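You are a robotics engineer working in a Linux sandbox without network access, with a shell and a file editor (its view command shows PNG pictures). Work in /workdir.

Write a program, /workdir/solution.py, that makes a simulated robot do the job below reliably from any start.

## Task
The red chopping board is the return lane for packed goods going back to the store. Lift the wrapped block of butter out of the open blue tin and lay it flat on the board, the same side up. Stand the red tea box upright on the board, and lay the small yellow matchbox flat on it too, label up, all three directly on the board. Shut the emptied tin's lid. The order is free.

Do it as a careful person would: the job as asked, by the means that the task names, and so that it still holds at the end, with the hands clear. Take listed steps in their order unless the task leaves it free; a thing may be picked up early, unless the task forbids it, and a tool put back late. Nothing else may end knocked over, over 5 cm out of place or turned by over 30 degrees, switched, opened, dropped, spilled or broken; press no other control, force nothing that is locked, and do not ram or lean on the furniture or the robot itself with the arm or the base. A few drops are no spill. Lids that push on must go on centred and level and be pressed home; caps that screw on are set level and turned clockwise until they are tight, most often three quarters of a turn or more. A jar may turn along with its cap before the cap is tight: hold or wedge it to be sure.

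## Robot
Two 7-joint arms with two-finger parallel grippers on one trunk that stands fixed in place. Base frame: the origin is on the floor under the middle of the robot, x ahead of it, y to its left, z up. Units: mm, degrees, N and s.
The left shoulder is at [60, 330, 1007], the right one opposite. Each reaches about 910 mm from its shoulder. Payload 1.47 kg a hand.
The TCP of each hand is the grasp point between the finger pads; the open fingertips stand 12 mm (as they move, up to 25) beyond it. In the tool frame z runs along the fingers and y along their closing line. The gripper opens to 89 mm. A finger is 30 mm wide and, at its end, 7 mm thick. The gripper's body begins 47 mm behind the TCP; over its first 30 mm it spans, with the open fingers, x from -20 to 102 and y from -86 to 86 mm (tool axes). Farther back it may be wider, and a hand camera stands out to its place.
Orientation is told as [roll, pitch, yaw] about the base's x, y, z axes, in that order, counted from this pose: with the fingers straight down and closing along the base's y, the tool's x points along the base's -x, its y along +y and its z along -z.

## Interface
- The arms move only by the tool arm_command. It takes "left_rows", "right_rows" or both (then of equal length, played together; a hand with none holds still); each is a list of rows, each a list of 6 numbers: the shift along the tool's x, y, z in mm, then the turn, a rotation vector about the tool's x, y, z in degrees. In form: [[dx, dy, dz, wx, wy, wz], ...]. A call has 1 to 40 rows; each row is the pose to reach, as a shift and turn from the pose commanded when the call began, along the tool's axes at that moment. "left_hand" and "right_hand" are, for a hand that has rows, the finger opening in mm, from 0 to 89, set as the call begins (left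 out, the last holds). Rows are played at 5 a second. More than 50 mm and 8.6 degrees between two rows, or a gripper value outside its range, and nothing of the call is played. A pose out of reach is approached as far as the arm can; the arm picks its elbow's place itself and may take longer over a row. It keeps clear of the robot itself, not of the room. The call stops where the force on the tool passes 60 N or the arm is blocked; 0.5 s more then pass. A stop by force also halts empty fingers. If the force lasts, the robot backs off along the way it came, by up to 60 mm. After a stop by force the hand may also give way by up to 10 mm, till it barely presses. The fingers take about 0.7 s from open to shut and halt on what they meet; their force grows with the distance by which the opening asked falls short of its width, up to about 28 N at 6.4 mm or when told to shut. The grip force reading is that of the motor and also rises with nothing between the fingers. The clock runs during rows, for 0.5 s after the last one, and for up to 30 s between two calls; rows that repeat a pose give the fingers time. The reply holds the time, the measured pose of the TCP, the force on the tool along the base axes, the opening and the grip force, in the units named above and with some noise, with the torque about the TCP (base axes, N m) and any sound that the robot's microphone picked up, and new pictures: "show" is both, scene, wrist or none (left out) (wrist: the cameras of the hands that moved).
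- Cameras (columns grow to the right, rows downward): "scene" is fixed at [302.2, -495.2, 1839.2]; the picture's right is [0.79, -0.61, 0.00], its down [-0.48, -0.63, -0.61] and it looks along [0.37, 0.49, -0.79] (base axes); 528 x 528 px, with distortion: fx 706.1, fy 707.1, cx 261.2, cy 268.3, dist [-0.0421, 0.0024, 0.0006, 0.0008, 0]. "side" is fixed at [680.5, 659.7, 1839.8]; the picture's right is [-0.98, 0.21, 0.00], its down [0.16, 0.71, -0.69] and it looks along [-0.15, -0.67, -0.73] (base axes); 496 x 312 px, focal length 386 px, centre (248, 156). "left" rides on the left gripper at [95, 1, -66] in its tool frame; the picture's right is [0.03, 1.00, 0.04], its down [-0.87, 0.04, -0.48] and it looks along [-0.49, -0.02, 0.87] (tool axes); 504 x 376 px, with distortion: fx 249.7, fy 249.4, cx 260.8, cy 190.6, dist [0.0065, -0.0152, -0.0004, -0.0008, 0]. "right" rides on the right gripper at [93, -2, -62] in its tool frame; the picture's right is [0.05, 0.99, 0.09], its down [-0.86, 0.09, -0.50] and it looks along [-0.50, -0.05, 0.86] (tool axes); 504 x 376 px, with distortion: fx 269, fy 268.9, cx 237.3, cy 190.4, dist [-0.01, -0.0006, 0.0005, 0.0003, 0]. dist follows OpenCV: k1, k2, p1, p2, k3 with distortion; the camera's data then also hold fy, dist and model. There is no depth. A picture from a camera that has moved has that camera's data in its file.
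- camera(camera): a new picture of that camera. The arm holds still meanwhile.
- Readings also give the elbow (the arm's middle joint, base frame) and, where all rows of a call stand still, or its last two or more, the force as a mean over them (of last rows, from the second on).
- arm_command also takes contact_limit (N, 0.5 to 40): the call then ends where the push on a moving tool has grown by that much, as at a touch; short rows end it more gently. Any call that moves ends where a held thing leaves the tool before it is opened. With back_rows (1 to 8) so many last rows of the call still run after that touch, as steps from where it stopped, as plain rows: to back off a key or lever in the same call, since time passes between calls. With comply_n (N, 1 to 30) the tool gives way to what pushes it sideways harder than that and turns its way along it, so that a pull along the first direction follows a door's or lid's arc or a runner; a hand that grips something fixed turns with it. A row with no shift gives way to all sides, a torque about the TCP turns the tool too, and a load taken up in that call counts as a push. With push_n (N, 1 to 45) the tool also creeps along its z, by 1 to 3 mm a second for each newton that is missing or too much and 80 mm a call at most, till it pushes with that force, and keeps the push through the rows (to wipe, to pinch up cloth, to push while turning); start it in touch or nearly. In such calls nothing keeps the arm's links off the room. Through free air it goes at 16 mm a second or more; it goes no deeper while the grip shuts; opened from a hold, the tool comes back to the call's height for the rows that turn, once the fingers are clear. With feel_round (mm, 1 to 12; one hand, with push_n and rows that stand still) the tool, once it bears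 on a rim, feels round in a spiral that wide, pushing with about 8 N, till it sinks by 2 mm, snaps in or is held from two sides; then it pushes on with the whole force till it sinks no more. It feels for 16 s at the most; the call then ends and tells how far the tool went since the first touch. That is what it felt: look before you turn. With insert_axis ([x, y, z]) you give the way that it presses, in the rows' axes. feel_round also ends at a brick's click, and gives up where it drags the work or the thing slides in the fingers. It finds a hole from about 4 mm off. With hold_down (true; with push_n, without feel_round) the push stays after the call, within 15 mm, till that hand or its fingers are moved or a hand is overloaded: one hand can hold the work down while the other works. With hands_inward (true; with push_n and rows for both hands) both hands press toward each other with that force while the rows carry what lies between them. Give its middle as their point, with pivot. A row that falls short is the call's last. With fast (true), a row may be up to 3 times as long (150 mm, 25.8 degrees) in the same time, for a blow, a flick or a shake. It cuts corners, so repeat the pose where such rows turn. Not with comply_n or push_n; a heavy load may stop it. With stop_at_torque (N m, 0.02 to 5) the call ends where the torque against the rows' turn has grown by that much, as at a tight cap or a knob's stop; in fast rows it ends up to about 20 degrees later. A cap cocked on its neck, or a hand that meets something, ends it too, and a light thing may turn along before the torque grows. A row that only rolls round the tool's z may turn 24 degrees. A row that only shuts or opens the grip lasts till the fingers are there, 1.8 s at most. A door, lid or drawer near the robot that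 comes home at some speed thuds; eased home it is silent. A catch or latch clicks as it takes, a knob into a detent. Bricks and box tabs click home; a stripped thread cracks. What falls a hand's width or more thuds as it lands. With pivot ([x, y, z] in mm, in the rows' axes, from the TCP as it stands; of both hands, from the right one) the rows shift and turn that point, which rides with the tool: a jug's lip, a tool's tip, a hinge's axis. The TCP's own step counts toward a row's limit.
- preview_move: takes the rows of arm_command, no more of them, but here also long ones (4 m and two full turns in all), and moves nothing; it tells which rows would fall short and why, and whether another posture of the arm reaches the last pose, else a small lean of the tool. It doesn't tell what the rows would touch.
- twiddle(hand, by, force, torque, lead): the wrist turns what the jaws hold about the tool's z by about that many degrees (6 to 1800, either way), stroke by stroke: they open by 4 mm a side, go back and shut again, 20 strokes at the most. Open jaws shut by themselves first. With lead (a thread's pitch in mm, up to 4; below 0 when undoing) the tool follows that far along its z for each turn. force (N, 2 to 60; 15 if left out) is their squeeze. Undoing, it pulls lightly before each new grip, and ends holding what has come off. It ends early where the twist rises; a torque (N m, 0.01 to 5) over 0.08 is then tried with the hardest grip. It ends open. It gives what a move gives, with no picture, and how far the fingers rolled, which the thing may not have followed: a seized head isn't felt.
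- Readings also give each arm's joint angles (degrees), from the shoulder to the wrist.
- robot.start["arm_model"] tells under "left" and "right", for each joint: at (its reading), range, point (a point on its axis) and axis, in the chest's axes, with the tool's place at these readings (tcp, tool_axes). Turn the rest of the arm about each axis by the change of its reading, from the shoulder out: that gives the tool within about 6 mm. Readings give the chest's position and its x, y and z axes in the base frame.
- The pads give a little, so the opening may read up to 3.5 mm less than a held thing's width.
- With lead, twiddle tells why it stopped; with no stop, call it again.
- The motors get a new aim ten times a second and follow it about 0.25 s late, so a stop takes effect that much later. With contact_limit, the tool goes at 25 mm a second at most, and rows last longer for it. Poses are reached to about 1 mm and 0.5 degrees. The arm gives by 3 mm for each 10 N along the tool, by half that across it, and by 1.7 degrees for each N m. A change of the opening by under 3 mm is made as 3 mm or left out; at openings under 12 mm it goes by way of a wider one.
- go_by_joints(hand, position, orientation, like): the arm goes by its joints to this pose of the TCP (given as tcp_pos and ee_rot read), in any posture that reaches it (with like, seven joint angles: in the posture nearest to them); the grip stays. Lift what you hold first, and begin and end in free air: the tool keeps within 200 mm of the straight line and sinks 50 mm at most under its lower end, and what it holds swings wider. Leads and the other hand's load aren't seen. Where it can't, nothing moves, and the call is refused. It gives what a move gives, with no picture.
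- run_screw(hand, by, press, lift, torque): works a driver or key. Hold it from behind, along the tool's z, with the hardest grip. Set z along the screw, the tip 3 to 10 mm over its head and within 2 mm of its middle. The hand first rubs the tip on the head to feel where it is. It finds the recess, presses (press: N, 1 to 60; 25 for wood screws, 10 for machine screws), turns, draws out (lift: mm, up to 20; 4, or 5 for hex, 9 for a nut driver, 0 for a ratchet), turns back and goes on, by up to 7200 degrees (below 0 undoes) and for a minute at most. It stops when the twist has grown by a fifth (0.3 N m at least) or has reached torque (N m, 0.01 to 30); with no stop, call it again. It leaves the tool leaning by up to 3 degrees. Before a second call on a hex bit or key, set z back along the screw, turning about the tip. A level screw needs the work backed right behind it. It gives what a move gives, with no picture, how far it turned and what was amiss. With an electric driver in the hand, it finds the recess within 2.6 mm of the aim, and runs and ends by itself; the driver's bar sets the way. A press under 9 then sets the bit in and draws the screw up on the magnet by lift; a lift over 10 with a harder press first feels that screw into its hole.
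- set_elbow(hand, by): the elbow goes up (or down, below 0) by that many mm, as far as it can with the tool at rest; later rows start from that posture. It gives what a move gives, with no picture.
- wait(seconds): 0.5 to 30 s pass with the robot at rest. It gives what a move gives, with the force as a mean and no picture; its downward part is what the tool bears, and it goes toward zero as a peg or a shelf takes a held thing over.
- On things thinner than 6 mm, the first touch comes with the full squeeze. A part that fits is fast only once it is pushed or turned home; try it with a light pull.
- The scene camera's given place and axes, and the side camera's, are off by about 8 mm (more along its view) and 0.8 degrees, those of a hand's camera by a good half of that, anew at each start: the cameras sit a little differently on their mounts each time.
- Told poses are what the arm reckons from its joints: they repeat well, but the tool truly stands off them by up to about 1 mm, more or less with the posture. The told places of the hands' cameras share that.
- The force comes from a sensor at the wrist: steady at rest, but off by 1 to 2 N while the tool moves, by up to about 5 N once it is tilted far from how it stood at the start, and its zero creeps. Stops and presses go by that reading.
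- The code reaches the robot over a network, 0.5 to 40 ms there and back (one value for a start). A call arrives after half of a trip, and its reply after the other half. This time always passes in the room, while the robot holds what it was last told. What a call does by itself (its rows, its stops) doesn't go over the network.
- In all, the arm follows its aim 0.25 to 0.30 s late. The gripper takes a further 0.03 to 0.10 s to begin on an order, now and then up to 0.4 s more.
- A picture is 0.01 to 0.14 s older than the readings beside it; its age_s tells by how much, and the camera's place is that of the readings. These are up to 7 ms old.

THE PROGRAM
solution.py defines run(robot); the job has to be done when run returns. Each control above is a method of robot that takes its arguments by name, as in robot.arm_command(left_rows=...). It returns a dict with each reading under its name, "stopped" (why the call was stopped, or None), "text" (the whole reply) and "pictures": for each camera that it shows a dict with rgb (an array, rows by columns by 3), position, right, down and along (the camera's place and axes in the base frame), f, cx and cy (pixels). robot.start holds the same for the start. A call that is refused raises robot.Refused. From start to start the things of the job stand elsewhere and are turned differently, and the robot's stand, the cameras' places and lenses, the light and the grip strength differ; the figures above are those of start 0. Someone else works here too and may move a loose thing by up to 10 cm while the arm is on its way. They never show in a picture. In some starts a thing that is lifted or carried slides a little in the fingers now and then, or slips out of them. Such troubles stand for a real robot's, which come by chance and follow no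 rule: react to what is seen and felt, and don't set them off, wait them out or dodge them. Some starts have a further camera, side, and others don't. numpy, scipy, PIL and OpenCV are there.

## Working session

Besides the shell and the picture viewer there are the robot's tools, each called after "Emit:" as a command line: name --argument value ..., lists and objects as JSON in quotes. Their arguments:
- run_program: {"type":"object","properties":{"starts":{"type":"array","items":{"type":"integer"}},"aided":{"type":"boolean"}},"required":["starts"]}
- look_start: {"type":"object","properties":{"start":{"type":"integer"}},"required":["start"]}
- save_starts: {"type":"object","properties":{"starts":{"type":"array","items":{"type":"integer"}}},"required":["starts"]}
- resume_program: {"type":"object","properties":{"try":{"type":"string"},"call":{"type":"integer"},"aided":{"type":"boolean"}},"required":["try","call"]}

Start 0 reads:
time_s: 0.0
left_tcp_pos: [307.1, 89.7, 1252.6]
left_ee_rot: [-0.1, 0.0, 0.0]
left_ft_force: [0.0, 0.0, 0.0]
left_wrist_torque: [0.0, 0.0, 0.0]
left_grip_width: 88.8
left_gripper_force: 0.1
left_joint angles: [39.1, -14.7, 3.7, 83.5, 1.1, 111.1, -136.9]
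left_elbow: [40.0, 342.0, 1303.9]
right_tcp_pos: [329.5, -210.9, 1252.9]
right_ee_rot: [0.0, -0.2, 0.0]
right_ft_force: [0.0, 0.0, 0.0]
right_wrist_torque: [0.0, 0.0, 0.0]
right_grip_width: 88.8
right_gripper_force: 0.1
right_joint angles: [72.3, -28.9, -27.3, 90.3, -14.3, 115.0, -138.2]
right_elbow: [52.0, -433.0, 1286.0]
chest position: [0.1, -0.1, 1007.0]
chest axes: [[1.0, -0.0002, 0.0], [0.0002, 1.0, 0.0], [0.0, 0.0, 1.0]]
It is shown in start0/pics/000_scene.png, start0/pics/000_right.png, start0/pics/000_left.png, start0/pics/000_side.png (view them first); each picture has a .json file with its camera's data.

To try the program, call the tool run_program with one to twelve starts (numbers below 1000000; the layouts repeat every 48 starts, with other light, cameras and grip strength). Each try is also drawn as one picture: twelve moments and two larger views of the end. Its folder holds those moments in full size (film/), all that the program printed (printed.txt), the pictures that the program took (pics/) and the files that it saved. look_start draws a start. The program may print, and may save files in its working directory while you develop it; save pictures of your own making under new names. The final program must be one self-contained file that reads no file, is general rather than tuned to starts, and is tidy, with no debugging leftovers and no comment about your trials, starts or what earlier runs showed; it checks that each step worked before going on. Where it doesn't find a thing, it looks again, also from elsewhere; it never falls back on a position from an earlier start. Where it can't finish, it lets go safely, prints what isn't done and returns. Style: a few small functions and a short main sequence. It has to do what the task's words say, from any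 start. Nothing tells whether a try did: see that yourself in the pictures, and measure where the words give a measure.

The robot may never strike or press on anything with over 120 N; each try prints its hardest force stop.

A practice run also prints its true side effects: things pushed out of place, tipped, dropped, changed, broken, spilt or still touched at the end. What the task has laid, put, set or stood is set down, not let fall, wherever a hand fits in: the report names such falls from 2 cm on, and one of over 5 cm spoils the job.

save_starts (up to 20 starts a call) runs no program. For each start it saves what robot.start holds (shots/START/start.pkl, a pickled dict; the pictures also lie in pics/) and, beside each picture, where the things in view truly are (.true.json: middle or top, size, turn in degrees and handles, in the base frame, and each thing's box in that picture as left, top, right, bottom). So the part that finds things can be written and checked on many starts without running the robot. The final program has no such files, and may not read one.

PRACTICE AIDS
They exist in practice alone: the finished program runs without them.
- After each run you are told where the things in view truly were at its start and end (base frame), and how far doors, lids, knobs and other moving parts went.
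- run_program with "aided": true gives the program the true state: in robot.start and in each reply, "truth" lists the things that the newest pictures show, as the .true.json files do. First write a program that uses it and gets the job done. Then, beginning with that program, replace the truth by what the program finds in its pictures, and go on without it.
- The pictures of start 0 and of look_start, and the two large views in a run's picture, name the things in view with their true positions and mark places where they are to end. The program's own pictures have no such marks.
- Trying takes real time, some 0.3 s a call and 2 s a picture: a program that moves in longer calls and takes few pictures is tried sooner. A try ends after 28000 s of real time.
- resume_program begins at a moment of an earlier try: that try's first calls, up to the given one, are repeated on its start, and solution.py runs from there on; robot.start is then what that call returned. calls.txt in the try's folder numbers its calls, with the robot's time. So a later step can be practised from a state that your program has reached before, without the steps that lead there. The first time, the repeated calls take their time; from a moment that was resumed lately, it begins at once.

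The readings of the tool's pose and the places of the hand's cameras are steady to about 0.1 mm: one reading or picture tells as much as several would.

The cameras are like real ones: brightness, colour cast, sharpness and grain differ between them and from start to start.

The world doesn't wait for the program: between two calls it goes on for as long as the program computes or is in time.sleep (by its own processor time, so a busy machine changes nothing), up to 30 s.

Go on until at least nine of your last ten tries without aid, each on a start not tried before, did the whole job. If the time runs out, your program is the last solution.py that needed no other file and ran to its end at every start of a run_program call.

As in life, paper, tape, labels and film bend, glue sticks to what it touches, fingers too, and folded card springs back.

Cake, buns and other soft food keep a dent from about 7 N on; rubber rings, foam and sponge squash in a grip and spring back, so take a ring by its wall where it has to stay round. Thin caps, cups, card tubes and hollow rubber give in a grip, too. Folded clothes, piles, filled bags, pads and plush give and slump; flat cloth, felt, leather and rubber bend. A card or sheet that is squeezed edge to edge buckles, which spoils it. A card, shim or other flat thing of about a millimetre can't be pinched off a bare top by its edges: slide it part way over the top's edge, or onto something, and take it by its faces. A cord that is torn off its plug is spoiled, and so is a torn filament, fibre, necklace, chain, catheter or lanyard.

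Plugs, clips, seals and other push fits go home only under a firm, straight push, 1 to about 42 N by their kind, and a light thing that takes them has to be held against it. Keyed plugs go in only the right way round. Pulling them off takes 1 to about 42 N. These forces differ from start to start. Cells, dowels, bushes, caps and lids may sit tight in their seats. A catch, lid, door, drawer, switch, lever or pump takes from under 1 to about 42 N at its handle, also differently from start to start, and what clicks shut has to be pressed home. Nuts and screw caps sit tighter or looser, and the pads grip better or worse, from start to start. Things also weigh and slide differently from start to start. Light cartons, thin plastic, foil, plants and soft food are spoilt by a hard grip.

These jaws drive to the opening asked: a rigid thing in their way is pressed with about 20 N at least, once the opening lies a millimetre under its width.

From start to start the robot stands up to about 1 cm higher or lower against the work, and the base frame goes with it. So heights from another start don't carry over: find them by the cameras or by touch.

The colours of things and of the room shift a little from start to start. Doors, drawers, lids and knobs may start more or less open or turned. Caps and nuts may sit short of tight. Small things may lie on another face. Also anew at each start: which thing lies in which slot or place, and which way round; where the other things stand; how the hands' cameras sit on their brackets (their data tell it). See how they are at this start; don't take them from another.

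```bash
cd /workdir; ls -laR . | head -50; cat start0/pics/*.json; nproc; free -g; python3 -c "import cv2, scipy, numpy; print(cv2.__version__, scipy.__version__, numpy.__version__)"
```

```text
.:
total 16
drwxr-xr-x  4 agent agent 4096 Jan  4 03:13 .
drwxr-xr-x 22 root  root  4096 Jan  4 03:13 ..
drwxr-xr-x  2 agent agent 4096 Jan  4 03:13 pics
drwxr-xr-x  3 agent agent 4096 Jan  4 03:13 start0

./pics:
total 8
drwxr-xr-x 2 agent agent 4096 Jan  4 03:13 .
drwxr-xr-x 4 agent agent 4096 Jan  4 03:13 ..

./start0:
total 12
drwxr-xr-x 3 agent agent 4096 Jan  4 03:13 .
drwxr-xr-x 4 agent agent 4096 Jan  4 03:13 ..
drwxr-xr-x 2 agent agent 4096 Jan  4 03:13 pics

./start0/pics:
total 1276
drwxr-xr-x 2 agent agent   4096 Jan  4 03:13 .
drwxr-xr-x 3 agent agent   4096 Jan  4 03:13 ..
-rw-r--r-- 1 agent agent    275 Jan  1  1970 000_left.json
-rw-r--r-- 1 agent agent 291518 Jan  1  1970 000_left.png
-rw-r--r-- 1 agent agent    273 Jan  1  1970 000_right.json
-rw-r--r-- 1 agent agent 282865 Jan  1  1970 000_right.png
-rw-r--r-- 1 agent agent    275 Jan  1  1970 000_scene.json
-rw-r--r-- 1 agent agent 445829 Jan  1  1970 000_scene.png
-rw-r--r-- 1 agent agent    195 Jan  1  1970 000_side.json
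-rw-r--r-- 1 agent agent 251522 Jan  1  1970 000_side.png
{"position": [213.2, 91.0, 1318.0], "right": [-0.0276, 0.9988, -0.0415], "down": [0.873, 0.0443, 0.4859], "along": [0.4871, -0.0228, -0.873], "f": 249.7, "cx": 260.8, "cy": 190.6, "fy": 249.4, "dist": [0.0065, -0.0152, -0.0004, -0.0008, 0], "model": "radial", "age_s": 0.116}{"position": [236.1, -213.5, 1314.7], "right": [-0.0473, 0.9948, -0.0902], "down": [0.8611, 0.0863, 0.501], "along": [0.5061, -0.0539, -0.8607], "f": 269.0, "cx": 237.3, "cy": 190.4, "fy": 268.9, "dist": [-0.01, -0.0006, 0.0005, 0.0003, 0], "model": "radial", "age_s": 0.1}{"position": [302.2, -495.2, 1839.2], "right": [0.7938, -0.6082, 0.0], "down": [-0.4813, -0.6282, -0.6113], "along": [0.3718, 0.4852, -0.7914], "f": 706.1, "cx": 261.2, "cy": 268.3, "fy": 707.1, "dist": [-0.0421, 0.0024, 0.0006, 0.0008, 0], "model": "radial", "age_s": 0.131}{"position": [680.5, 659.7, 1839.8], "right": [-0.9769, 0.2136, 0.0], "down": [0.1553, 0.7102, -0.6867], "along": [-0.1467, -0.6708, -0.727], "f": 385.6, "cx": 248.0, "cy": 156.0, "age_s": 0.124}2
               total        used        free      shared  buff/cache   available
Mem:               3           0           3           0           0           3
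Swap:              0           0           0
4.12.0 1.16.1 2.3.5
```

View /workdir/start0/pics/000_scene.png

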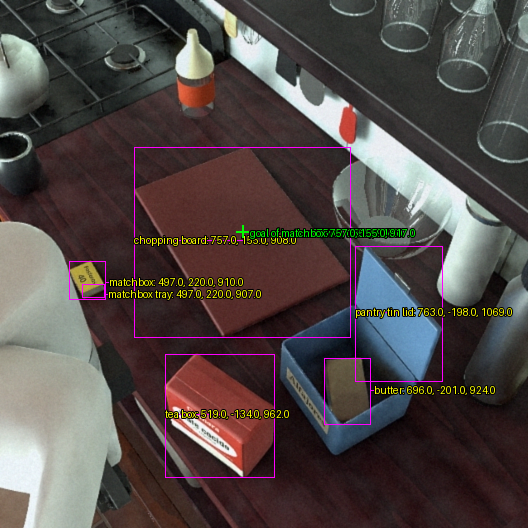

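View /workdir/start0/pics/000_right.png

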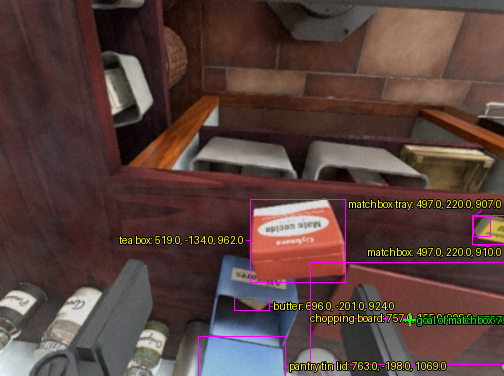

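View /workdir/start0/pics/000_left.png

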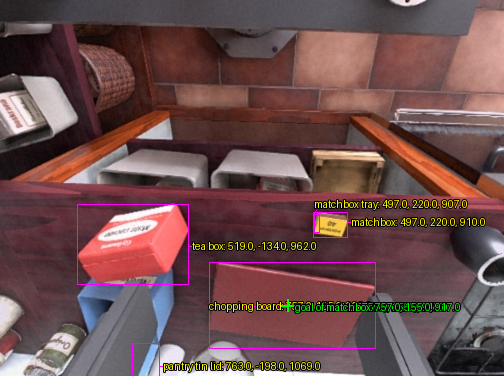

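View /workdir/start0/pics/000_side.png

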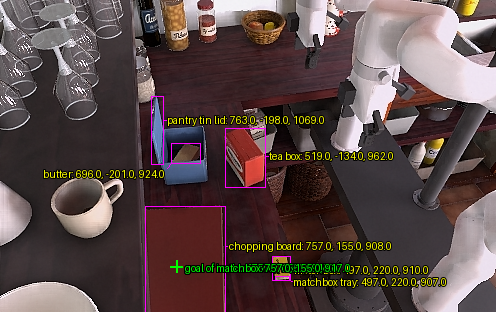

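Emit:
save_starts --starts '[0,1,2,3,4,5,6,7,8,9,10,11,12,13,14,15,16,17,18,19]'

```text
shots/0: start.pkl, pics/000_scene.true.json, pics/000_right.true.json, pics/000_left.true.json, pics/000_side.true.json
shots/1: start.pkl, pics/000_scene.true.json, pics/000_right.true.json, pics/000_left.true.json, pics/000_side.true.json
shots/2: start.pkl, pics/000_scene.true.json, pics/000_right.true.json, pics/000_left.true.json, pics/000_side.true.json
shots/3: start.pkl, pics/000_scene.true.json, pics/000_right.true.json, pics/000_left.true.json, pics/000_side.true.json
shots/4: start.pkl, pics/000_scene.true.json, pics/000_right.true.json, pics/000_left.true.json, pics/000_side.true.json
shots/5: start.pkl, pics/000_scene.true.json, pics/000_right.true.json, pics/000_left.true.json, pics/000_side.true.json
shots/6: start.pkl, pics/000_scene.true.json, pics/000_right.true.json, pics/000_left.true.json, pics/000_side.true.json
shots/7: start.pkl, 
shots/8: start.pkl, pics/000_scene.true.json, pics/000_right.true.json, pics/000_left.true.json, pics/000_side.true.json
shots/9: start.pkl, pics/000_scene.true.json, pics/000_right.true.json, pics/000_left.true.json, pics/000_side.true.json
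shots/10: start.pkl, pics/000_scene.true.json, pics/000_right.true.json, pics/000_left.true.json, pics/000_side.true.json
shots/11: start.pkl, pics/000_scene.true.json, pics/000_right.true.json, pics/000_left.true.json, pics/000_side.true.json
shots/12: start.pkl, pics/000_scene.true.json, pics/000_right.true.json, pics/000_left.true.json, pics/000_side.true.json
shots/13: start.pkl, pics/000_scene.true.json, pics/000_right.true.json, pics/000_left.true.json, pics/000_side.true.json
shots/14: start.pkl, pics/000_scene.true.json, pics/000_right.true.json, pics/000_left.true.json, pics/000_side.true.json
shots/15: start.pkl, pics/000_scene.true.json, pics/000_right.true.json, pics/000_left.true.json, pics/000_side.true.json
shots/16: start.pkl, pics/000_scene.true.json, pics/000_right.true.json, pics/000_left.true.json, pics/000_side.true.json
shots/17: start.pkl, pics/000_scene.true.json, pics/000_right.true.json, pics/000_left.true.json, pics/000_side.true.json
shots/18: start.pkl, pics/000_scene.true.json, pics/000_right.true.json, pics/000_left.true.json, pics/000_side.true.json
shots/19: start.pkl, pics/000_scene.true.json, pics/000_right.true.json, pics/000_left.true.json, pics/000_side.true.json
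```

Emit:
save_starts --starts '[20,21,22,23,24,25,26,27,28,29,30,31,32,33,34,35]'

```text
shots/20: start.pkl, pics/000_scene.true.json, pics/000_right.true.json, pics/000_left.true.json, pics/000_side.true.json
shots/21: start.pkl, pics/000_scene.true.json, pics/000_right.true.json, pics/000_left.true.json, pics/000_side.true.json
shots/22: start.pkl, pics/000_scene.true.json, pics/000_right.true.json, pics/000_left.true.json, pics/000_side.true.json
shots/23: start.pkl, pics/000_scene.true.json, pics/000_right.true.json, pics/000_left.true.json, pics/000_side.true.json
shots/24: start.pkl, pics/000_scene.true.json, pics/000_right.true.json, pics/000_left.true.json, pics/000_side.true.json
shots/25: start.pkl, pics/000_scene.true.json, pics/000_right.true.json, pics/000_left.true.json, pics/000_side.true.json
shots/26: start.pkl, pics/000_scene.true.json, pics/000_right.true.json, pics/000_left.true.json, pics/000_side.true.json
shots/27: start.pkl, pics/000_scene.true.json, pics/000_right.true.json, pics/000_left.true.json, pics/000_side.true.json
shots/28: start.pkl, pics/000_scene.true.json, pics/000_right.true.json, pics/000_left.true.json, pics/000_side.true.json
shots/29: start.pkl, pics/000_scene.true.json, pics/000_right.true.json, pics/000_left.true.json, pics/000_side.true.json
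shots/30: start.pkl, pics/000_scene.true.json, pics/000_right.true.json, pics/000_left.true.json, pics/000_side.true.json
shots/31: start.pkl, pics/000_scene.true.json, pics/000_right.true.json, pics/000_left.true.json, pics/000_side.true.json
shots/32: start.pkl, pics/000_scene.true.json, pics/000_right.true.json, pics/000_left.true.json, pics/000_side.true.json
shots/33: start.pkl, pics/000_scene.true.json, pics/000_right.true.json, pics/000_left.true.json, pics/000_side.true.json
shots/34: start.pkl, pics/000_scene.true.json, pics/000_right.true.json, pics/000_left.true.json, pics/000_side.true.json
shots/35: start.pkl, pics/000_scene.true.json, pics/000_right.true.json, pics/000_left.true.json, pics/000_side.true.json
```

```bash
cd /workdir; ls -R shots/0 shots/7; cat shots/0/pics/000_scene.true.json; echo; python3 -c "
import pickle
d=pickle.load(open('shots/0/start.pkl','rb'))
for k,v in d.items():
    if k=='pictures':
        for c,p in v.items(): print(c,{a:(b.shape if a=='rgb' else b) for a,b in p.items()})
    else: print(k,repr(v))
d=pickle.load(open('shots/7/start.pkl','rb'))
print(d.keys(), d['text'])
"
```

```text
shots/0:
pics
start.pkl

shots/0/pics:
000_left.json
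000_left.png
000_left.true.json
000_right.json
000_right.png
000_right.true.json
000_scene.json
000_scene.png
000_scene.true.json
000_side.json
000_side.png
000_side.true.json

shots/7:
pics
start.pkl

shots/7/pics:
000_left.json
000_left.png
000_right.json
000_right.png
000_scene.json
000_scene.png
000_side.json
000_side.png
{"time_s": 0.0, "things": [{"name": "butter", "centre": [696.0, -201.0, 924.0], "size": [100.0, 55.0, 36.0], "yaw": 56.0, "tilt": 0, "foot_top_z": [906.0, 942.0], "box": [324, 358, 370, 424]}, {"name": "chopping board", "centre": [757.0, 155.0, 908.0], "size": [240.0, 360.0, 12.0], "yaw": 172.0, "tilt": 0, "foot_top_z": [902.0, 914.0], "box": [134, 147, 350, 337]}, {"name": "tea box", "centre": [519.0, -134.0, 962.0], "size": [140.0, 70.0, 120.0], "yaw": 106.0, "tilt": 0, "foot_top_z": [902.0, 1022.0], "box": [165, 354, 274, 477]}, {"name": "matchbox", "centre": [497.0, 220.0, 910.0], "size": [55.0, 38.0, 16.0], "yaw": -96.0, "tilt": 0, "foot_top_z": [902.0, 918.0], "box": [69, 261, 105, 299]}, {"name": "pantry tin lid", "centre": [763.0, -198.0, 1069.0], "handles": [[761.0, -198.0, 1142.0]], "moves": "turns", "axis": [0.11, 0.99, 0.0], "pivot": [762.0, -198.0, 1004.0], "now": 88.6, "shut_open": [0.0, 105.0], "box": [355, 246, 442, 381]}, {"name": "matchbox tray", "centre": [497.0, 220.0, 907.0], "moves": "slides", "axis": [-0.11, -0.99, 0.0], "now": 0.0, "shut_open": [0.0, 38.0], "box": [82, 284, 104, 297]}]}
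stopped None
text 'time_s: 0.0\nleft_tcp_pos: [307.1, 89.7, 1252.6]\nleft_ee_rot: [-0.1, 0.0, 0.0]\nleft_ft_force: [0.0, 0.0, 0.0]\nleft_wrist_torque: [0.0, 0.0, 0.0]\nleft_grip_width: 88.8\nleft_gripper_force: 0.1\nleft_joint angles: [39.1, -14.7, 3.7, 83.5, 1.1, 111.1, -136.9]\nleft_elbow: [40.0, 342.0, 1303.9]\nright_tcp_pos: [329.5, -210.9, 1252.9]\nright_ee_rot: [0.0, -0.2, 0.0]\nright_ft_force: [0.0, 0.0, 0.0]\nright_wrist_torque: [0.0, 0.0, 0.0]\nright_grip_width: 88.8\nright_gripper_force: 0.1\nright_joint angles: [72.3, -28.9, -27.3, 90.3, -14.3, 115.0, -138.2]\nright_elbow: [52.0, -433.0, 1286.0]\nchest position: [0.1, -0.1, 1007.0]\nchest axes: [[1.0, -0.0002, 0.0], [0.0002, 1.0, 0.0], [0.0, 0.0, 1.0]]'
time_s 0.0
left_tcp_pos [307.1, 89.7, 1252.6]
left_ee_rot [-0.1, 0.0, 0.0]
left_ft_force [0.0, 0.0, 0.0]
left_wrist_torque [0.0, 0.0, 0.0]
left_grip_width 88.8
left_gripper_force 0.1
left_joint angles [39.1, -14.7, 3.7, 83.5, 1.1, 111.1, -136.9]
left_elbow [40.0, 342.0, 1303.9]
right_tcp_pos [329.5, -210.9, 1252.9]
right_ee_rot [0.0, -0.2, 0.0]
right_ft_force [0.0, 0.0, 0.0]
right_wrist_torque [0.0, 0.0, 0.0]
right_grip_width 88.8
right_gripper_force 0.1
right_joint angles [72.3, -28.9, -27.3, 90.3, -14.3, 115.0, -138.2]
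right_elbow [52.0, -433.0, 1286.0]
chest position [0.1, -0.1, 1007.0]
chest axes [[1.0, -0.0002, 0.0], [0.0002, 1.0, 0.0], [0.0, 0.0, 1.0]]
scene {'position': array([ 302.2, -495.2, 1839.2]), 'right': array([ 0.7938, -0.6082,  0.    ]), 'down': array([-0.4813, -0.6282, -0.6113]), 'along': array([ 0.3718,  0.4852, -0.7914]), 'f': 706.1, 'cx': 261.2, 'cy': 268.3, 'fy': 707.1, 'dist': array([-0.0421,  0.0024,  0.0006,  0.0008,  0.    ]), 'model': 'radial', 'age_s': 0.131, 'rgb': (528, 528, 3)}
right {'position': array([ 236.1, -213.5, 1314.7]), 'right': array([-0.0473,  0.9948, -0.0902]), 'down': array([0.8611, 0.0863, 0.501 ]), 'along': array([ 0.5061, -0.0539, -0.8607]), 'f': 269.0, 'cx': 237.3, 'cy': 190.4, 'fy': 268.9, 'dist': array([-0.01  , -0.0006,  0.0005,  0.0003,  0.    ]), 'model': 'radial', 'age_s': 0.1, 'rgb': (376, 504, 3)}
left {'position': array([ 213.2,   91. , 1318. ]), 'right': array([-0.0276,  0.9988, -0.0415]), 'down': array([0.873 , 0.0443, 0.4859]), 'along': array([ 0.4871, -0.0228, -0.873 ]), 'f': 249.7, 'cx': 260.8, 'cy': 190.6, 'fy': 249.4, 'dist': array([ 0.0065, -0.0152, -0.0004, -0.0008,  0.    ]), 'model': 'radial', 'age_s': 0.116, 'rgb': (376, 504, 3)}
side {'position': array([ 680.5,  659.7, 1839.8]), 'right': array([-0.9769,  0.2136,  0.    ]), 'down': array([ 0.1553,  0.7102, -0.6867]), 'along': array([-0.1467, -0.6708, -0.727 ]), 'f': 385.6, 'cx': 248.0, 'cy': 156.0, 'age_s': 0.124, 'rgb': (312, 496, 3)}
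arm_model {'left': {'at': [39.14, -14.69, 3.71, 83.54, 1.06, 111.06, -136.93], 'range': [[-175.0, 175.0], [-116.0, 118.0], [-175.0, 175.0], [-3.0, 181.0], [-175.0, 175.0], [-95.0, 178.0], [-175.0, 175.0]], 'point': [[60.0, 330.0, 0.0], [60.0, 330.0, 0.0], [2.4, 376.9, 283.4], [39.6, 342.3, 296.7], [251.6, 142.1, 492.4], [251.6, 142.1, 492.4], [307.1, 90.0, 395.4]], 'axis': [[0.0, 0.0, -1.0], [0.6312, 0.7756, 0.0], [0.1966, -0.16, -0.9673], [0.6783, 0.7346, 0.0164], [-0.6813, 0.6372, -0.3602], [0.6833, 0.7301, -0.0009], [0.0001, 0.0012, 1.0]], 'slides': [False, False, False, False, False, False, False], 'tcp': [307.1, 89.8, 245.6], 'tool_axes': [[-1.0, 0.0007, 0.0001], [0.0007, 1.0, -0.0012], [-0.0001, -0.0012, -1.0]]}, 'right': {'at': [72.3, -28.89, -27.31, 90.32, -14.27, 114.98, -138.19], 'range': [[-175.0, 175.0], [-116.0, 118.0], [-175.0, 175.0], [-3.0, 181.0], [-175.0, 175.0], [-95.0, 178.0], [-175.0, 175.0]], 'point': [[60.0, -330.0, 0.0], [60.0, -330.0, 0.0], [16.9, -464.9, 256.5], [52.3, -433.3, 279.1], [272.2, -261.8, 492.5], [272.2, -261.8, 492.5], [329.2, -211.1, 395.7]], 'axis': [[0.0, 0.0, 1.0], [-0.9526, 0.3041, 0.0], [-0.1469, -0.4603, 0.8755], [-0.7243, 0.6529, 0.2217], [0.6745, 0.6041, 0.4245], [-0.6666, 0.7454, -0.0015], [0.0028, 0.0005, -1.0]], 'slides': [False, False, False, False, False, False, False], 'tcp': [329.6, -211.0, 245.9], 'tool_axes': [[-1.0, 0.0001, -0.0028], [0.0001, 1.0, 0.0005], [0.0028, 0.0005, -1.0]]}}
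dict_keys(['stopped', 'text', 'time_s', 'left_tcp_pos', 'left_ee_rot', 'left_ft_force', 'left_wrist_torque', 'left_grip_width', 'left_gripper_force', 'left_joint angles', 'left_elbow', 'right_tcp_pos', 'right_ee_rot', 'right_ft_force', 'right_wrist_torque', 'right_grip_width', 'right_gripper_force', 'right_joint angles', 'right_elbow', 'chest position', 'chest axes', 'pictures', 'arm_model']) time_s: 0.0
left_tcp_pos: [320.3, -12.8, 1248.2]
left_ee_rot: [0.0, 0.0, 0.0]
left_ft_force: [0.0, 0.0, 0.0]
left_wrist_torque: [0.0, 0.0, 0.0]
left_grip_width: 88.8
left_gripper_force: 0.0
left_joint angles: [46.1, 2.2, 7.0, 66.4, -0.3, 111.4, -127.0]
left_elbow: [99.2, 280.1, 1297.8]
right_tcp_pos: [261.0, -381.7, 1248.4]
right_ee_rot: [-0.2, 0.1, -0.1]
right_ft_force: [0.0, 0.0, 0.0]
right_wrist_torque: [0.0, 0.0, 0.0]
right_grip_width: 88.8
right_gripper_force: 0.0
right_joint angles: [-60.9, -42.7, 18.0, 99.9, 13.8, 120.5, 139.7]
right_elbow: [-5.0, -180.2, 1256.1]
chest position: [0.1, 0.1, 1007.1]
chest axes: [[1.0, 0.0, 0.0], [0.0, 1.0, 0.0], [0.0, 0.0, 1.0]]
```

```bash
cd /workdir; mkdir -p dev; cat > dev/mont.py <<'E'
import pickle,sys,cv2,numpy as np
def load(s): return pickle.load(open(f'/workdir/shots/{s}/start.pkl','rb'))
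def mont(ims,cols,w,h):
    rows=(len(ims)+cols-1)//cols
    M=np.zeros((rows*h,cols*w,3),np.uint8)
    for i,(n,im) in enumerate(ims):
        s=min(w/im.shape[1],h/im.shape[0])
        im=cv2.resize(im,None,fx=s,fy=s,interpolation=cv2.INTER_AREA if s<1 else cv2.INTER_CUBIC)
        im=im[:h,:w].copy()
        cv2.putText(im,str(n),(4,18),0,0.6,(0,255,0),2)
        M[i//cols*h:i//cols*h+im.shape[0],i%cols*w:i%cols*w+im.shape[1]]=im
    return M
if __name__=='__main__':
    cam=sys.argv[1]; a,b=int(sys.argv[2]),int(sys.argv[3])
    ims=[(s,load(s)['pictures'][cam]['rgb'][...,::-1]) for s in range(a,b) if cam in load(s)['pictures']]
    cv2.imwrite(sys.argv[4],mont(ims,4,480,480 if cam=='scene' else 360))
E
python3 dev/mont.py scene 0 12 dev/m0.png; python3 dev/mont.py scene 12 24 dev/m1.png; python3 dev/mont.py scene 24 36 dev/m2.png
python3 - <<'E'
import json,glob,pickle,os
for s in range(36):
    th={}
    for f in glob.glob(f'shots/{s}/pics/*.true.json'):
        for t in json.load(open(f))['things']: th[t['name']]=t
    d=pickle.load(open(f'shots/{s}/start.pkl','rb'))
    print(s, list(d['pictures']), d['pictures']['scene']['position'], d['pictures']['scene']['rgb'].shape, d['pictures']['scene']['f'])
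    for n,t in th.items():
        if 'size' in t: print('    ',n[:6],[int(x) for x in t['centre']],[int(x) for x in t['size']],t['yaw'],t['tilt'],end=';')
        elif 'lid' in n: print('    lid',[int(x) for x in t['pivot']],t['axis'],t['now'],[int(x) for x in t['handles'][0]],end=';')
        elif 'tray' in n: print(' tray',t['now'],end=';')
        else: print(t)
    print()
E
```

```text
0 ['scene', 'right', 'left', 'side'] [ 302.2 -495.2 1839.2] (528, 528, 3) 706.1
     butter [696, -201, 924] [100, 55, 36] 56.0 0;     choppi [757, 155, 908] [240, 360, 12] 172.0 0;     tea bo [519, -134, 962] [140, 70, 120] 106.0 0;     matchb [497, 220, 910] [55, 38, 16] -96.0 0;    lid [762, -198, 1004] [0.11, 0.99, 0.0] 88.6 [761, -198, 1142]; tray 0.0;
1 ['scene', 'right', 'left', 'side'] [ 513.3 -484.6 1865.7] (528, 528, 3) 720.3
     butter [641, 362, 920] [100, 55, 36] -125.0 0;     choppi [440, 660, 904] [240, 360, 12] -143.0 0;     tea bo [483, 286, 958] [140, 70, 120] -167.0 0;     matchb [234, 808, 906] [55, 38, 16] -82.0 0;    lid [668, 426, 1000] [-0.81, 0.59, 0.0] 103.7 [688, 455, 1134];
2 ['scene', 'right', 'left', 'side'] [-288.7 1215.8 1976.5] (528, 528, 3) 671.0
     butter [641, 400, 918] [100, 55, 36] 122.0 0;     choppi [448, 672, 902] [240, 360, 12] -133.0 0;     tea bo [456, 413, 956] [140, 70, 120] -55.0 0;     matchb [206, 827, 904] [55, 38, 16] -36.0 0;    lid [707, 441, 998] [-0.54, 0.84, 0.0] 87.3 [703, 439, 1136];
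3 ['scene', 'right', 'left', 'side'] [ 427.1 -781.8 1667.7] (528, 528, 3) 706.1
     butter [682, -317, 917] [100, 55, 36] -117.0 0;     choppi [768, -11, 901] [240, 360, 12] -178.0 0;     tea bo [539, -27, 955] [140, 70, 120] 95.0 0;     matchb [587, 218, 903] [55, 38, 16] 4.0 0;    lid [752, -303, 997] [-0.13, 0.99, 0.0] 79.6 [730, -306, 1134]; tray 0.0;     mate c [529, 329, 943] [86, 82, 95] -138.0 0;     coffee [833, 153, 1390] [94, 67, 60] -152.0 0;
4 ['scene', 'right', 'left', 'side'] [ 648.  -662.6 1719.9] (528, 528, 3) 590.8
     butter [760, -139, 927] [100, 55, 36] 44.0 0;     choppi [777, 186, 911] [240, 360, 12] -175.0 0;     tea bo [595, -167, 965] [140, 70, 120] 76.0 0;     matchb [519, 172, 913] [55, 38, 16] 54.0 0;    lid [820, -131, 1007] [-0.01, 1.0, 0.0] 88.6 [819, -131, 1145]; tray 0.0;
5 ['scene', 'right', 'left', 'side'] [ 373.3 -538.3 1738.8] (528, 528, 3) 667.3
     butter [664, -237, 914] [100, 55, 36] 175.0 0;     choppi [730, 104, 898] [240, 360, 12] 176.0 0;     tea bo [495, -176, 952] [140, 70, 120] -80.0 0;     matchb [528, 365, 900] [55, 38, 16] -7.0 0;    lid [723, -222, 994] [-0.04, 1.0, 0.0] 78.1 [697, -223, 1129];     pantry [658, -224, 942] [150, 130, 100] -88.0 0;
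6 ['scene', 'right', 'left', 'side'] [ 469.3 -406.  1992.3] (528, 528, 3) 685.4
     butter [615, 327, 924] [100, 55, 36] -21.0 0;     choppi [489, 595, 908] [240, 360, 12] -145.0 0;     tea bo [390, 331, 962] [140, 70, 120] 79.0 0;     matchb [284, 473, 910] [55, 38, 16] -115.0 0;    lid [668, 388, 1004] [-0.77, 0.63, 0.0] 99.1 [683, 407, 1140]; tray 0.0;
7 ['scene', 'right', 'left', 'side'] [ -22.3 -832.8 1791. ] (528, 528, 3) 706.1

8 ['scene', 'right', 'left', 'side'] [ 446.  -693.4 2130.2] (528, 528, 3) 720.3
     butter [686, -170, 922] [100, 55, 36] 180.0 0;     choppi [769, 144, 906] [240, 360, 12] 179.0 0;     tea bo [511, 36, 960] [140, 70, 120] -139.0 0;     matchb [568, 223, 908] [55, 38, 16] -102.0 0;    lid [759, -161, 1002] [-0.06, 1.0, 0.0] 81.3 [741, -162, 1138]; tray 0.0;
9 ['scene', 'right', 'left', 'side'] [ 463.  -510.  1891.5] (528, 528, 3) 637.2
     butter [709, -240, 921] [100, 55, 36] -30.0 0;     choppi [805, 90, 905] [240, 360, 12] 179.0 0;     tea bo [510, -53, 959] [140, 70, 120] -129.0 0;     matchb [522, 120, 907] [55, 38, 16] -37.0 0;    lid [778, -251, 1001] [0.21, 0.98, 0.0] 77.0 [750, -245, 1136]; tray 0.0;
10 ['scene', 'right', 'left', 'side'] [ 690.7  535.  1823. ] (528, 528, 3) 561.8
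     butter [698, -264, 928] [100, 55, 36] 166.0 0;     choppi [774, 4, 912] [240, 360, 12] 170.0 0;     tea bo [544, 78, 966] [140, 70, 120] -165.0 0;     matchb [553, 208, 914] [55, 38, 16] 144.0 0;    lid [762, -287, 1008] [0.13, 0.99, 0.0] 100.2 [789, -290, 1143];
11 ['scene', 'right', 'left', 'side'] [ 357.9 -677.7 2100.5] (528, 528, 3) 699.1
     butter [717, -239, 918] [100, 55, 36] -110.0 0;     choppi [818, 81, 902] [240, 360, 12] 173.0 0;     tea bo [573, 65, 956] [140, 70, 120] 86.0 0;     matchb [562, 355, 904] [55, 38, 16] -165.0 0;    lid [798, -249, 998] [0.21, 0.98, 0.0] 87.4 [794, -248, 1136];
12 ['scene', 'right', 'left', 'side'] [ 381.1  579.4 1974.3] (528, 528, 3) 577.6
     butter [710, -97, 928] [100, 55, 36] 4.0 0;     choppi [741, 224, 912] [240, 360, 12] 175.0 0;     tea bo [541, -25, 966] [140, 70, 120] -67.0 0;     matchb [447, 294, 914] [55, 38, 16] 89.0 0;    lid [775, -104, 1008] [-0.16, 0.99, 0.0] 80.8 [755, -107, 1145]; tray 0.0;
13 ['scene', 'right', 'left', 'side'] [ 438.  -523.9 1893.2] (528, 528, 3) 706.1
     butter [674, -276, 929] [100, 55, 36] 151.0 0;     choppi [748, 35, 913] [240, 360, 12] 168.0 0;     tea bo [513, -159, 967] [140, 70, 120] -16.0 0;     matchb [531, 235, 915] [55, 38, 16] -149.0 0;    lid [741, -251, 1009] [-0.13, 0.99, 0.0] 81.3 [723, -254, 1145]; tray 0.0;
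14 ['scene', 'right', 'left', 'side'] [ 755.1  366.7 1771.4] (528, 528, 3) 509.0
     butter [485, -540, 927] [100, 55, 36] -107.0 0;     choppi [718, -356, 911] [240, 360, 12] 130.0 0;     tea bo [551, -208, 965] [140, 70, 120] -119.0 0;     matchb [610, -108, 913] [55, 38, 16] 66.0 0;    lid [519, -589, 1007] [0.67, 0.74, 0.0] 93.0 [526, -596, 1145];     pantry [471, -546, 955] [150, 130, 100] -132.0 0;     highba [532, -693, 1438] [59, 60, 135] -138.0 180;
15 ['scene', 'right', 'left', 'side'] [ 711.2  751.1 1674.9] (528, 528, 3) 497.0
     butter [667, -212, 919] [100, 55, 36] 175.0 0;     choppi [735, 119, 903] [240, 360, 12] 174.0 0;     tea bo [480, -19, 957] [140, 70, 120] -180.0 0;     matchb [543, 235, 905] [55, 38, 16] -54.0 0;    lid [727, -194, 999] [0.06, 1.0, 0.0] 91.8 [734, -194, 1137];
16 ['scene', 'right', 'left', 'side'] [ 446.2  694.8 1743.1] (528, 528, 3) 471.6
     butter [725, -187, 920] [100, 55, 36] -29.0 0;     choppi [774, 144, 904] [240, 360, 12] -178.0 0;     tea bo [528, -131, 958] [140, 70, 120] -94.0 0;     matchb [482, 338, 906] [55, 38, 16] -144.0 0;    lid [795, -174, 1000] [0.01, 1.0, 0.0] 81.9 [778, -173, 1137]; tray 0.0;
17 ['scene', 'right', 'left', 'side'] [ 625.   605.1 1878.4] (528, 528, 3) 479.3
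     butter [710, -198, 928] [100, 55, 36] -155.0 0;     choppi [662, 195, 912] [240, 360, 12] -175.0 0;     tea bo [522, -156, 966] [140, 70, 120] -51.0 0;     matchb [474, 299, 914] [55, 38, 16] 81.0 0;    lid [775, -225, 1008] [0.16, 0.99, 0.0] 97.3 [794, -228, 1144]; tray 0.0;
18 ['scene', 'right', 'left', 'side'] [ 683.9 -590.  1781.5] (528, 528, 3) 579.7
     butter [735, -210, 914] [100, 55, 36] 86.0 0;     choppi [783, 133, 898] [240, 360, 12] -174.0 0;     tea bo [565, -123, 952] [140, 70, 120] -39.0 0;     matchb [499, 327, 900] [55, 38, 16] 119.0 0;    lid [794, -240, 994] [0.3, 0.95, 0.0] 79.9 [773, -233, 1130]; tray 0.0;
19 ['scene', 'right', 'left', 'side'] [ 217.7 -907.  1713.2] (528, 528, 3) 678.2
     butter [497, -554, 922] [100, 55, 36] -138.0 0;     choppi [725, -361, 906] [240, 360, 12] 147.0 0;     tea bo [436, -308, 960] [140, 70, 120] 86.0 0;     matchb [721, -62, 908] [55, 38, 16] -172.0 0;    lid [529, -600, 1002] [0.61, 0.79, 0.0] 103.7 [556, -621, 1135];
20 ['scene', 'right', 'left', 'side'] [ 670.9 -625.4 1676.7] (528, 528, 3) 650.3
     butter [640, -231, 931] [100, 55, 36] 135.0 0;     choppi [760, 88, 915] [240, 360, 12] 167.0 0;     tea bo [517, 13, 969] [140, 70, 120] 92.0 0;     matchb [721, 413, 917] [55, 38, 16] -99.0 0;    lid [713, -231, 1011] [-0.09, 1.0, 0.0] 97.6 [734, -229, 1147];     pantry [649, -236, 959] [150, 130, 100] -85.0 0;
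21 ['scene', 'right', 'left', 'side'] [ 424.1 -592.1 1734.8] (528, 528, 3) 696.7
     butter [671, -153, 925] [100, 55, 36] 151.0 0;     choppi [731, 184, 909] [240, 360, 12] 168.0 0;     tea bo [506, -167, 963] [140, 70, 120] 105.0 0;     matchb [548, 399, 911] [55, 38, 16] 177.0 0;    lid [735, -141, 1005] [0.0, 1.0, 0.0] 99.5 [760, -141, 1141];     pantry [670, -141, 953] [150, 130, 100] -90.0 0;
22 ['scene', 'right', 'left', 'side'] [ 467.8 -420.3 1878.6] (528, 528, 3) 727.5
     butter [693, -143, 920] [100, 55, 36] -41.0 0;     choppi [743, 204, 904] [240, 360, 12] -172.0 0;     tea bo [509, 45, 958] [140, 70, 120] 58.0 0;     matchb [555, 216, 906] [55, 38, 16] -115.0 0;    lid [761, -141, 1000] [-0.21, 0.98, 0.0] 88.8 [761, -142, 1138]; tray 0.0;
23 ['scene', 'right', 'left', 'side'] [ 552.1 -743.7 1618.6] (528, 528, 3) 544.0
     butter [704, -175, 928] [100, 55, 36] -113.0 0;     choppi [752, 172, 912] [240, 360, 12] 176.0 0;     tea bo [536, -75, 966] [140, 70, 120] 86.0 0;     matchb [533, 301, 914] [55, 38, 16] -7.0 0;    lid [775, -155, 1008] [-0.1, 1.0, 0.0] 85.0 [766, -156, 1146]; tray 0.0;
24 ['scene', 'right', 'left', 'side'] [ 385.  -474.9 1818.8] (528, 528, 3) 706.1
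     butter [685, -211, 927] [100, 55, 36] -1.0 0;     choppi [779, 68, 911] [240, 360, 12] 167.0 0;     tea bo [484, -77, 965] [140, 70, 120] -64.0 0;     matchb [567, 342, 913] [55, 38, 16] 50.0 0;    lid [743, -252, 1007] [0.37, 0.93, 0.0] 85.0 [735, -248, 1145];
25 ['scene', 'right', 'left', 'side'] [ 545.6  657.9 1690.3] (528, 528, 3) 517.0
     butter [706, -290, 923] [100, 55, 36] 117.0 0;     choppi [788, -11, 907] [240, 360, 12] 163.0 0;     tea bo [587, 175, 961] [140, 70, 120] -88.0 0;     matchb [728, 238, 909] [55, 38, 16] -178.0 0;    lid [767, -311, 1003] [0.34, 0.94, 0.0] 104.3 [801, -324, 1136];
26 ['scene', 'right', 'left', 'side'] [ 589.8  655.3 1807.2] (528, 528, 3) 542.2
     butter [710, -228, 915] [100, 55, 36] 7.0 0;     choppi [781, 76, 899] [240, 360, 12] -178.0 0;     tea bo [545, -177, 953] [140, 70, 120] -4.0 0;     matchb [515, 33, 901] [55, 38, 16] 176.0 0;    lid [774, -220, 995] [-0.11, 0.99, 0.0] 102.5 [806, -217, 1129]; tray 0.0;
27 ['scene', 'right', 'left', 'side'] [ 337.2 -326.  1874. ] (528, 528, 3) 663.0
     butter [690, -121, 931] [100, 55, 36] 39.0 0;     choppi [752, 185, 915] [240, 360, 12] -174.0 0;     tea bo [522, 140, 969] [140, 70, 120] -116.0 0;     matchb [562, 398, 917] [55, 38, 16] 54.0 0;    lid [753, -105, 1011] [-0.24, 0.97, 0.0] 102.7 [785, -97, 1145];
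28 ['scene', 'right', 'left', 'side'] [ 568.6 -699.1 1772.5] (528, 528, 3) 605.3
     butter [699, -258, 921] [100, 55, 36] -66.0 0;     choppi [752, 104, 905] [240, 360, 12] -178.0 0;     tea bo [563, -48, 959] [140, 70, 120] -96.0 0;     matchb [517, 82, 907] [55, 38, 16] 1.0 0;    lid [752, -231, 1001] [-0.21, 0.98, 0.0] 85.0 [743, -233, 1139]; tray 0.0;
29 ['scene', 'right', 'left', 'side'] [ 203.   690.  2168.5] (528, 528, 3) 665.8
     butter [768, -213, 927] [100, 55, 36] -59.0 0;     choppi [823, 91, 911] [240, 360, 12] 161.0 0;     tea bo [572, -87, 965] [140, 70, 120] -137.0 0;     matchb [612, 51, 913] [55, 38, 16] 32.0 0;    lid [836, -229, 1007] [0.02, 1.0, 0.0] 80.7 [816, -229, 1143];
30 ['scene', 'right', 'left', 'side'] [ 754.2 -602.8 1856.1] (528, 528, 3) 567.0
     butter [756, -269, 922] [100, 55, 36] 9.0 0;     choppi [793, 55, 906] [240, 360, 12] -179.0 0;     tea bo [581, 5, 960] [140, 70, 120] 105.0 0;     matchb [551, 216, 908] [55, 38, 16] -127.0 0;    lid [820, -282, 1002] [0.04, 1.0, 0.0] 96.5 [839, -283, 1139]; tray 0.0;
31 ['scene', 'right', 'left', 'side'] [-229.7 -613.3 1752.3] (528, 528, 3) 699.1
     butter [374, -629, 921] [100, 55, 36] -147.0 0;     choppi [665, -450, 905] [240, 360, 12] 122.0 0;     tea bo [360, -454, 959] [140, 70, 120] -72.0 0;     matchb [546, -174, 907] [55, 38, 16] 10.0 0;    lid [417, -701, 1001] [0.83, 0.56, 0.0] 79.7 [405, -683, 1138]; tray 0.0;     highba [439, -760, 1432] [59, 60, 135] -144.0 180;
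32 ['scene', 'right', 'left', 'side'] [ 390.7 -501.5 1661.4] (528, 528, 3) 643.0
     butter [684, -106, 915] [100, 55, 36] 133.0 0;     choppi [722, 245, 899] [240, 360, 12] -177.0 0;     tea bo [532, -50, 953] [140, 70, 120] 101.0 0;     matchb [399, 516, 901] [55, 38, 16] -49.0 0;    lid [749, -85, 995] [-0.08, 1.0, 0.0] 85.0 [739, -86, 1133];
33 ['scene', 'right', 'left', 'side'] [ 513.5 -514.1 1715.1] (528, 528, 3) 644.6
     butter [728, -135, 920] [100, 55, 36] 0.0 0;     choppi [677, 252, 904] [240, 360, 12] -7.0 0;     tea bo [590, -48, 958] [140, 70, 120] -96.0 0;     matchb [445, 466, 906] [55, 38, 16] 122.0 0;    lid [798, -137, 1000] [-0.17, 0.99, 0.0] 85.0 [789, -139, 1138];
34 ['scene', 'right', 'left', 'side'] [ 518.2 -558.9 1753.8] (528, 528, 3) 690.0
     butter [669, -188, 924] [100, 55, 36] -175.0 0;     choppi [752, 123, 908] [240, 360, 12] -180.0 0;     tea bo [495, 17, 962] [140, 70, 120] -160.0 0;     matchb [510, 336, 910] [55, 38, 16] 40.0 0;    lid [731, -167, 1004] [-0.02, 1.0, 0.0] 98.3 [753, -167, 1141]; tray 0.0;     pantry [666, -169, 952] [150, 130, 100] -89.0 0;
35 ['scene', 'right', 'left', 'side'] [ 659.3 -516.1 1797.4] (528, 528, 3) 515.9
     butter [737, -137, 925] [100, 55, 36] -102.0 0;     choppi [761, 165, 909] [240, 360, 12] -167.0 0;     tea bo [500, 221, 963] [140, 70, 120] 108.0 0;     matchb [504, 380, 911] [55, 38, 16] -29.0 0;    lid [818, -133, 1005] [-0.13, 0.99, 0.0] 97.7 [839, -130, 1141]; tray 0.0;
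```

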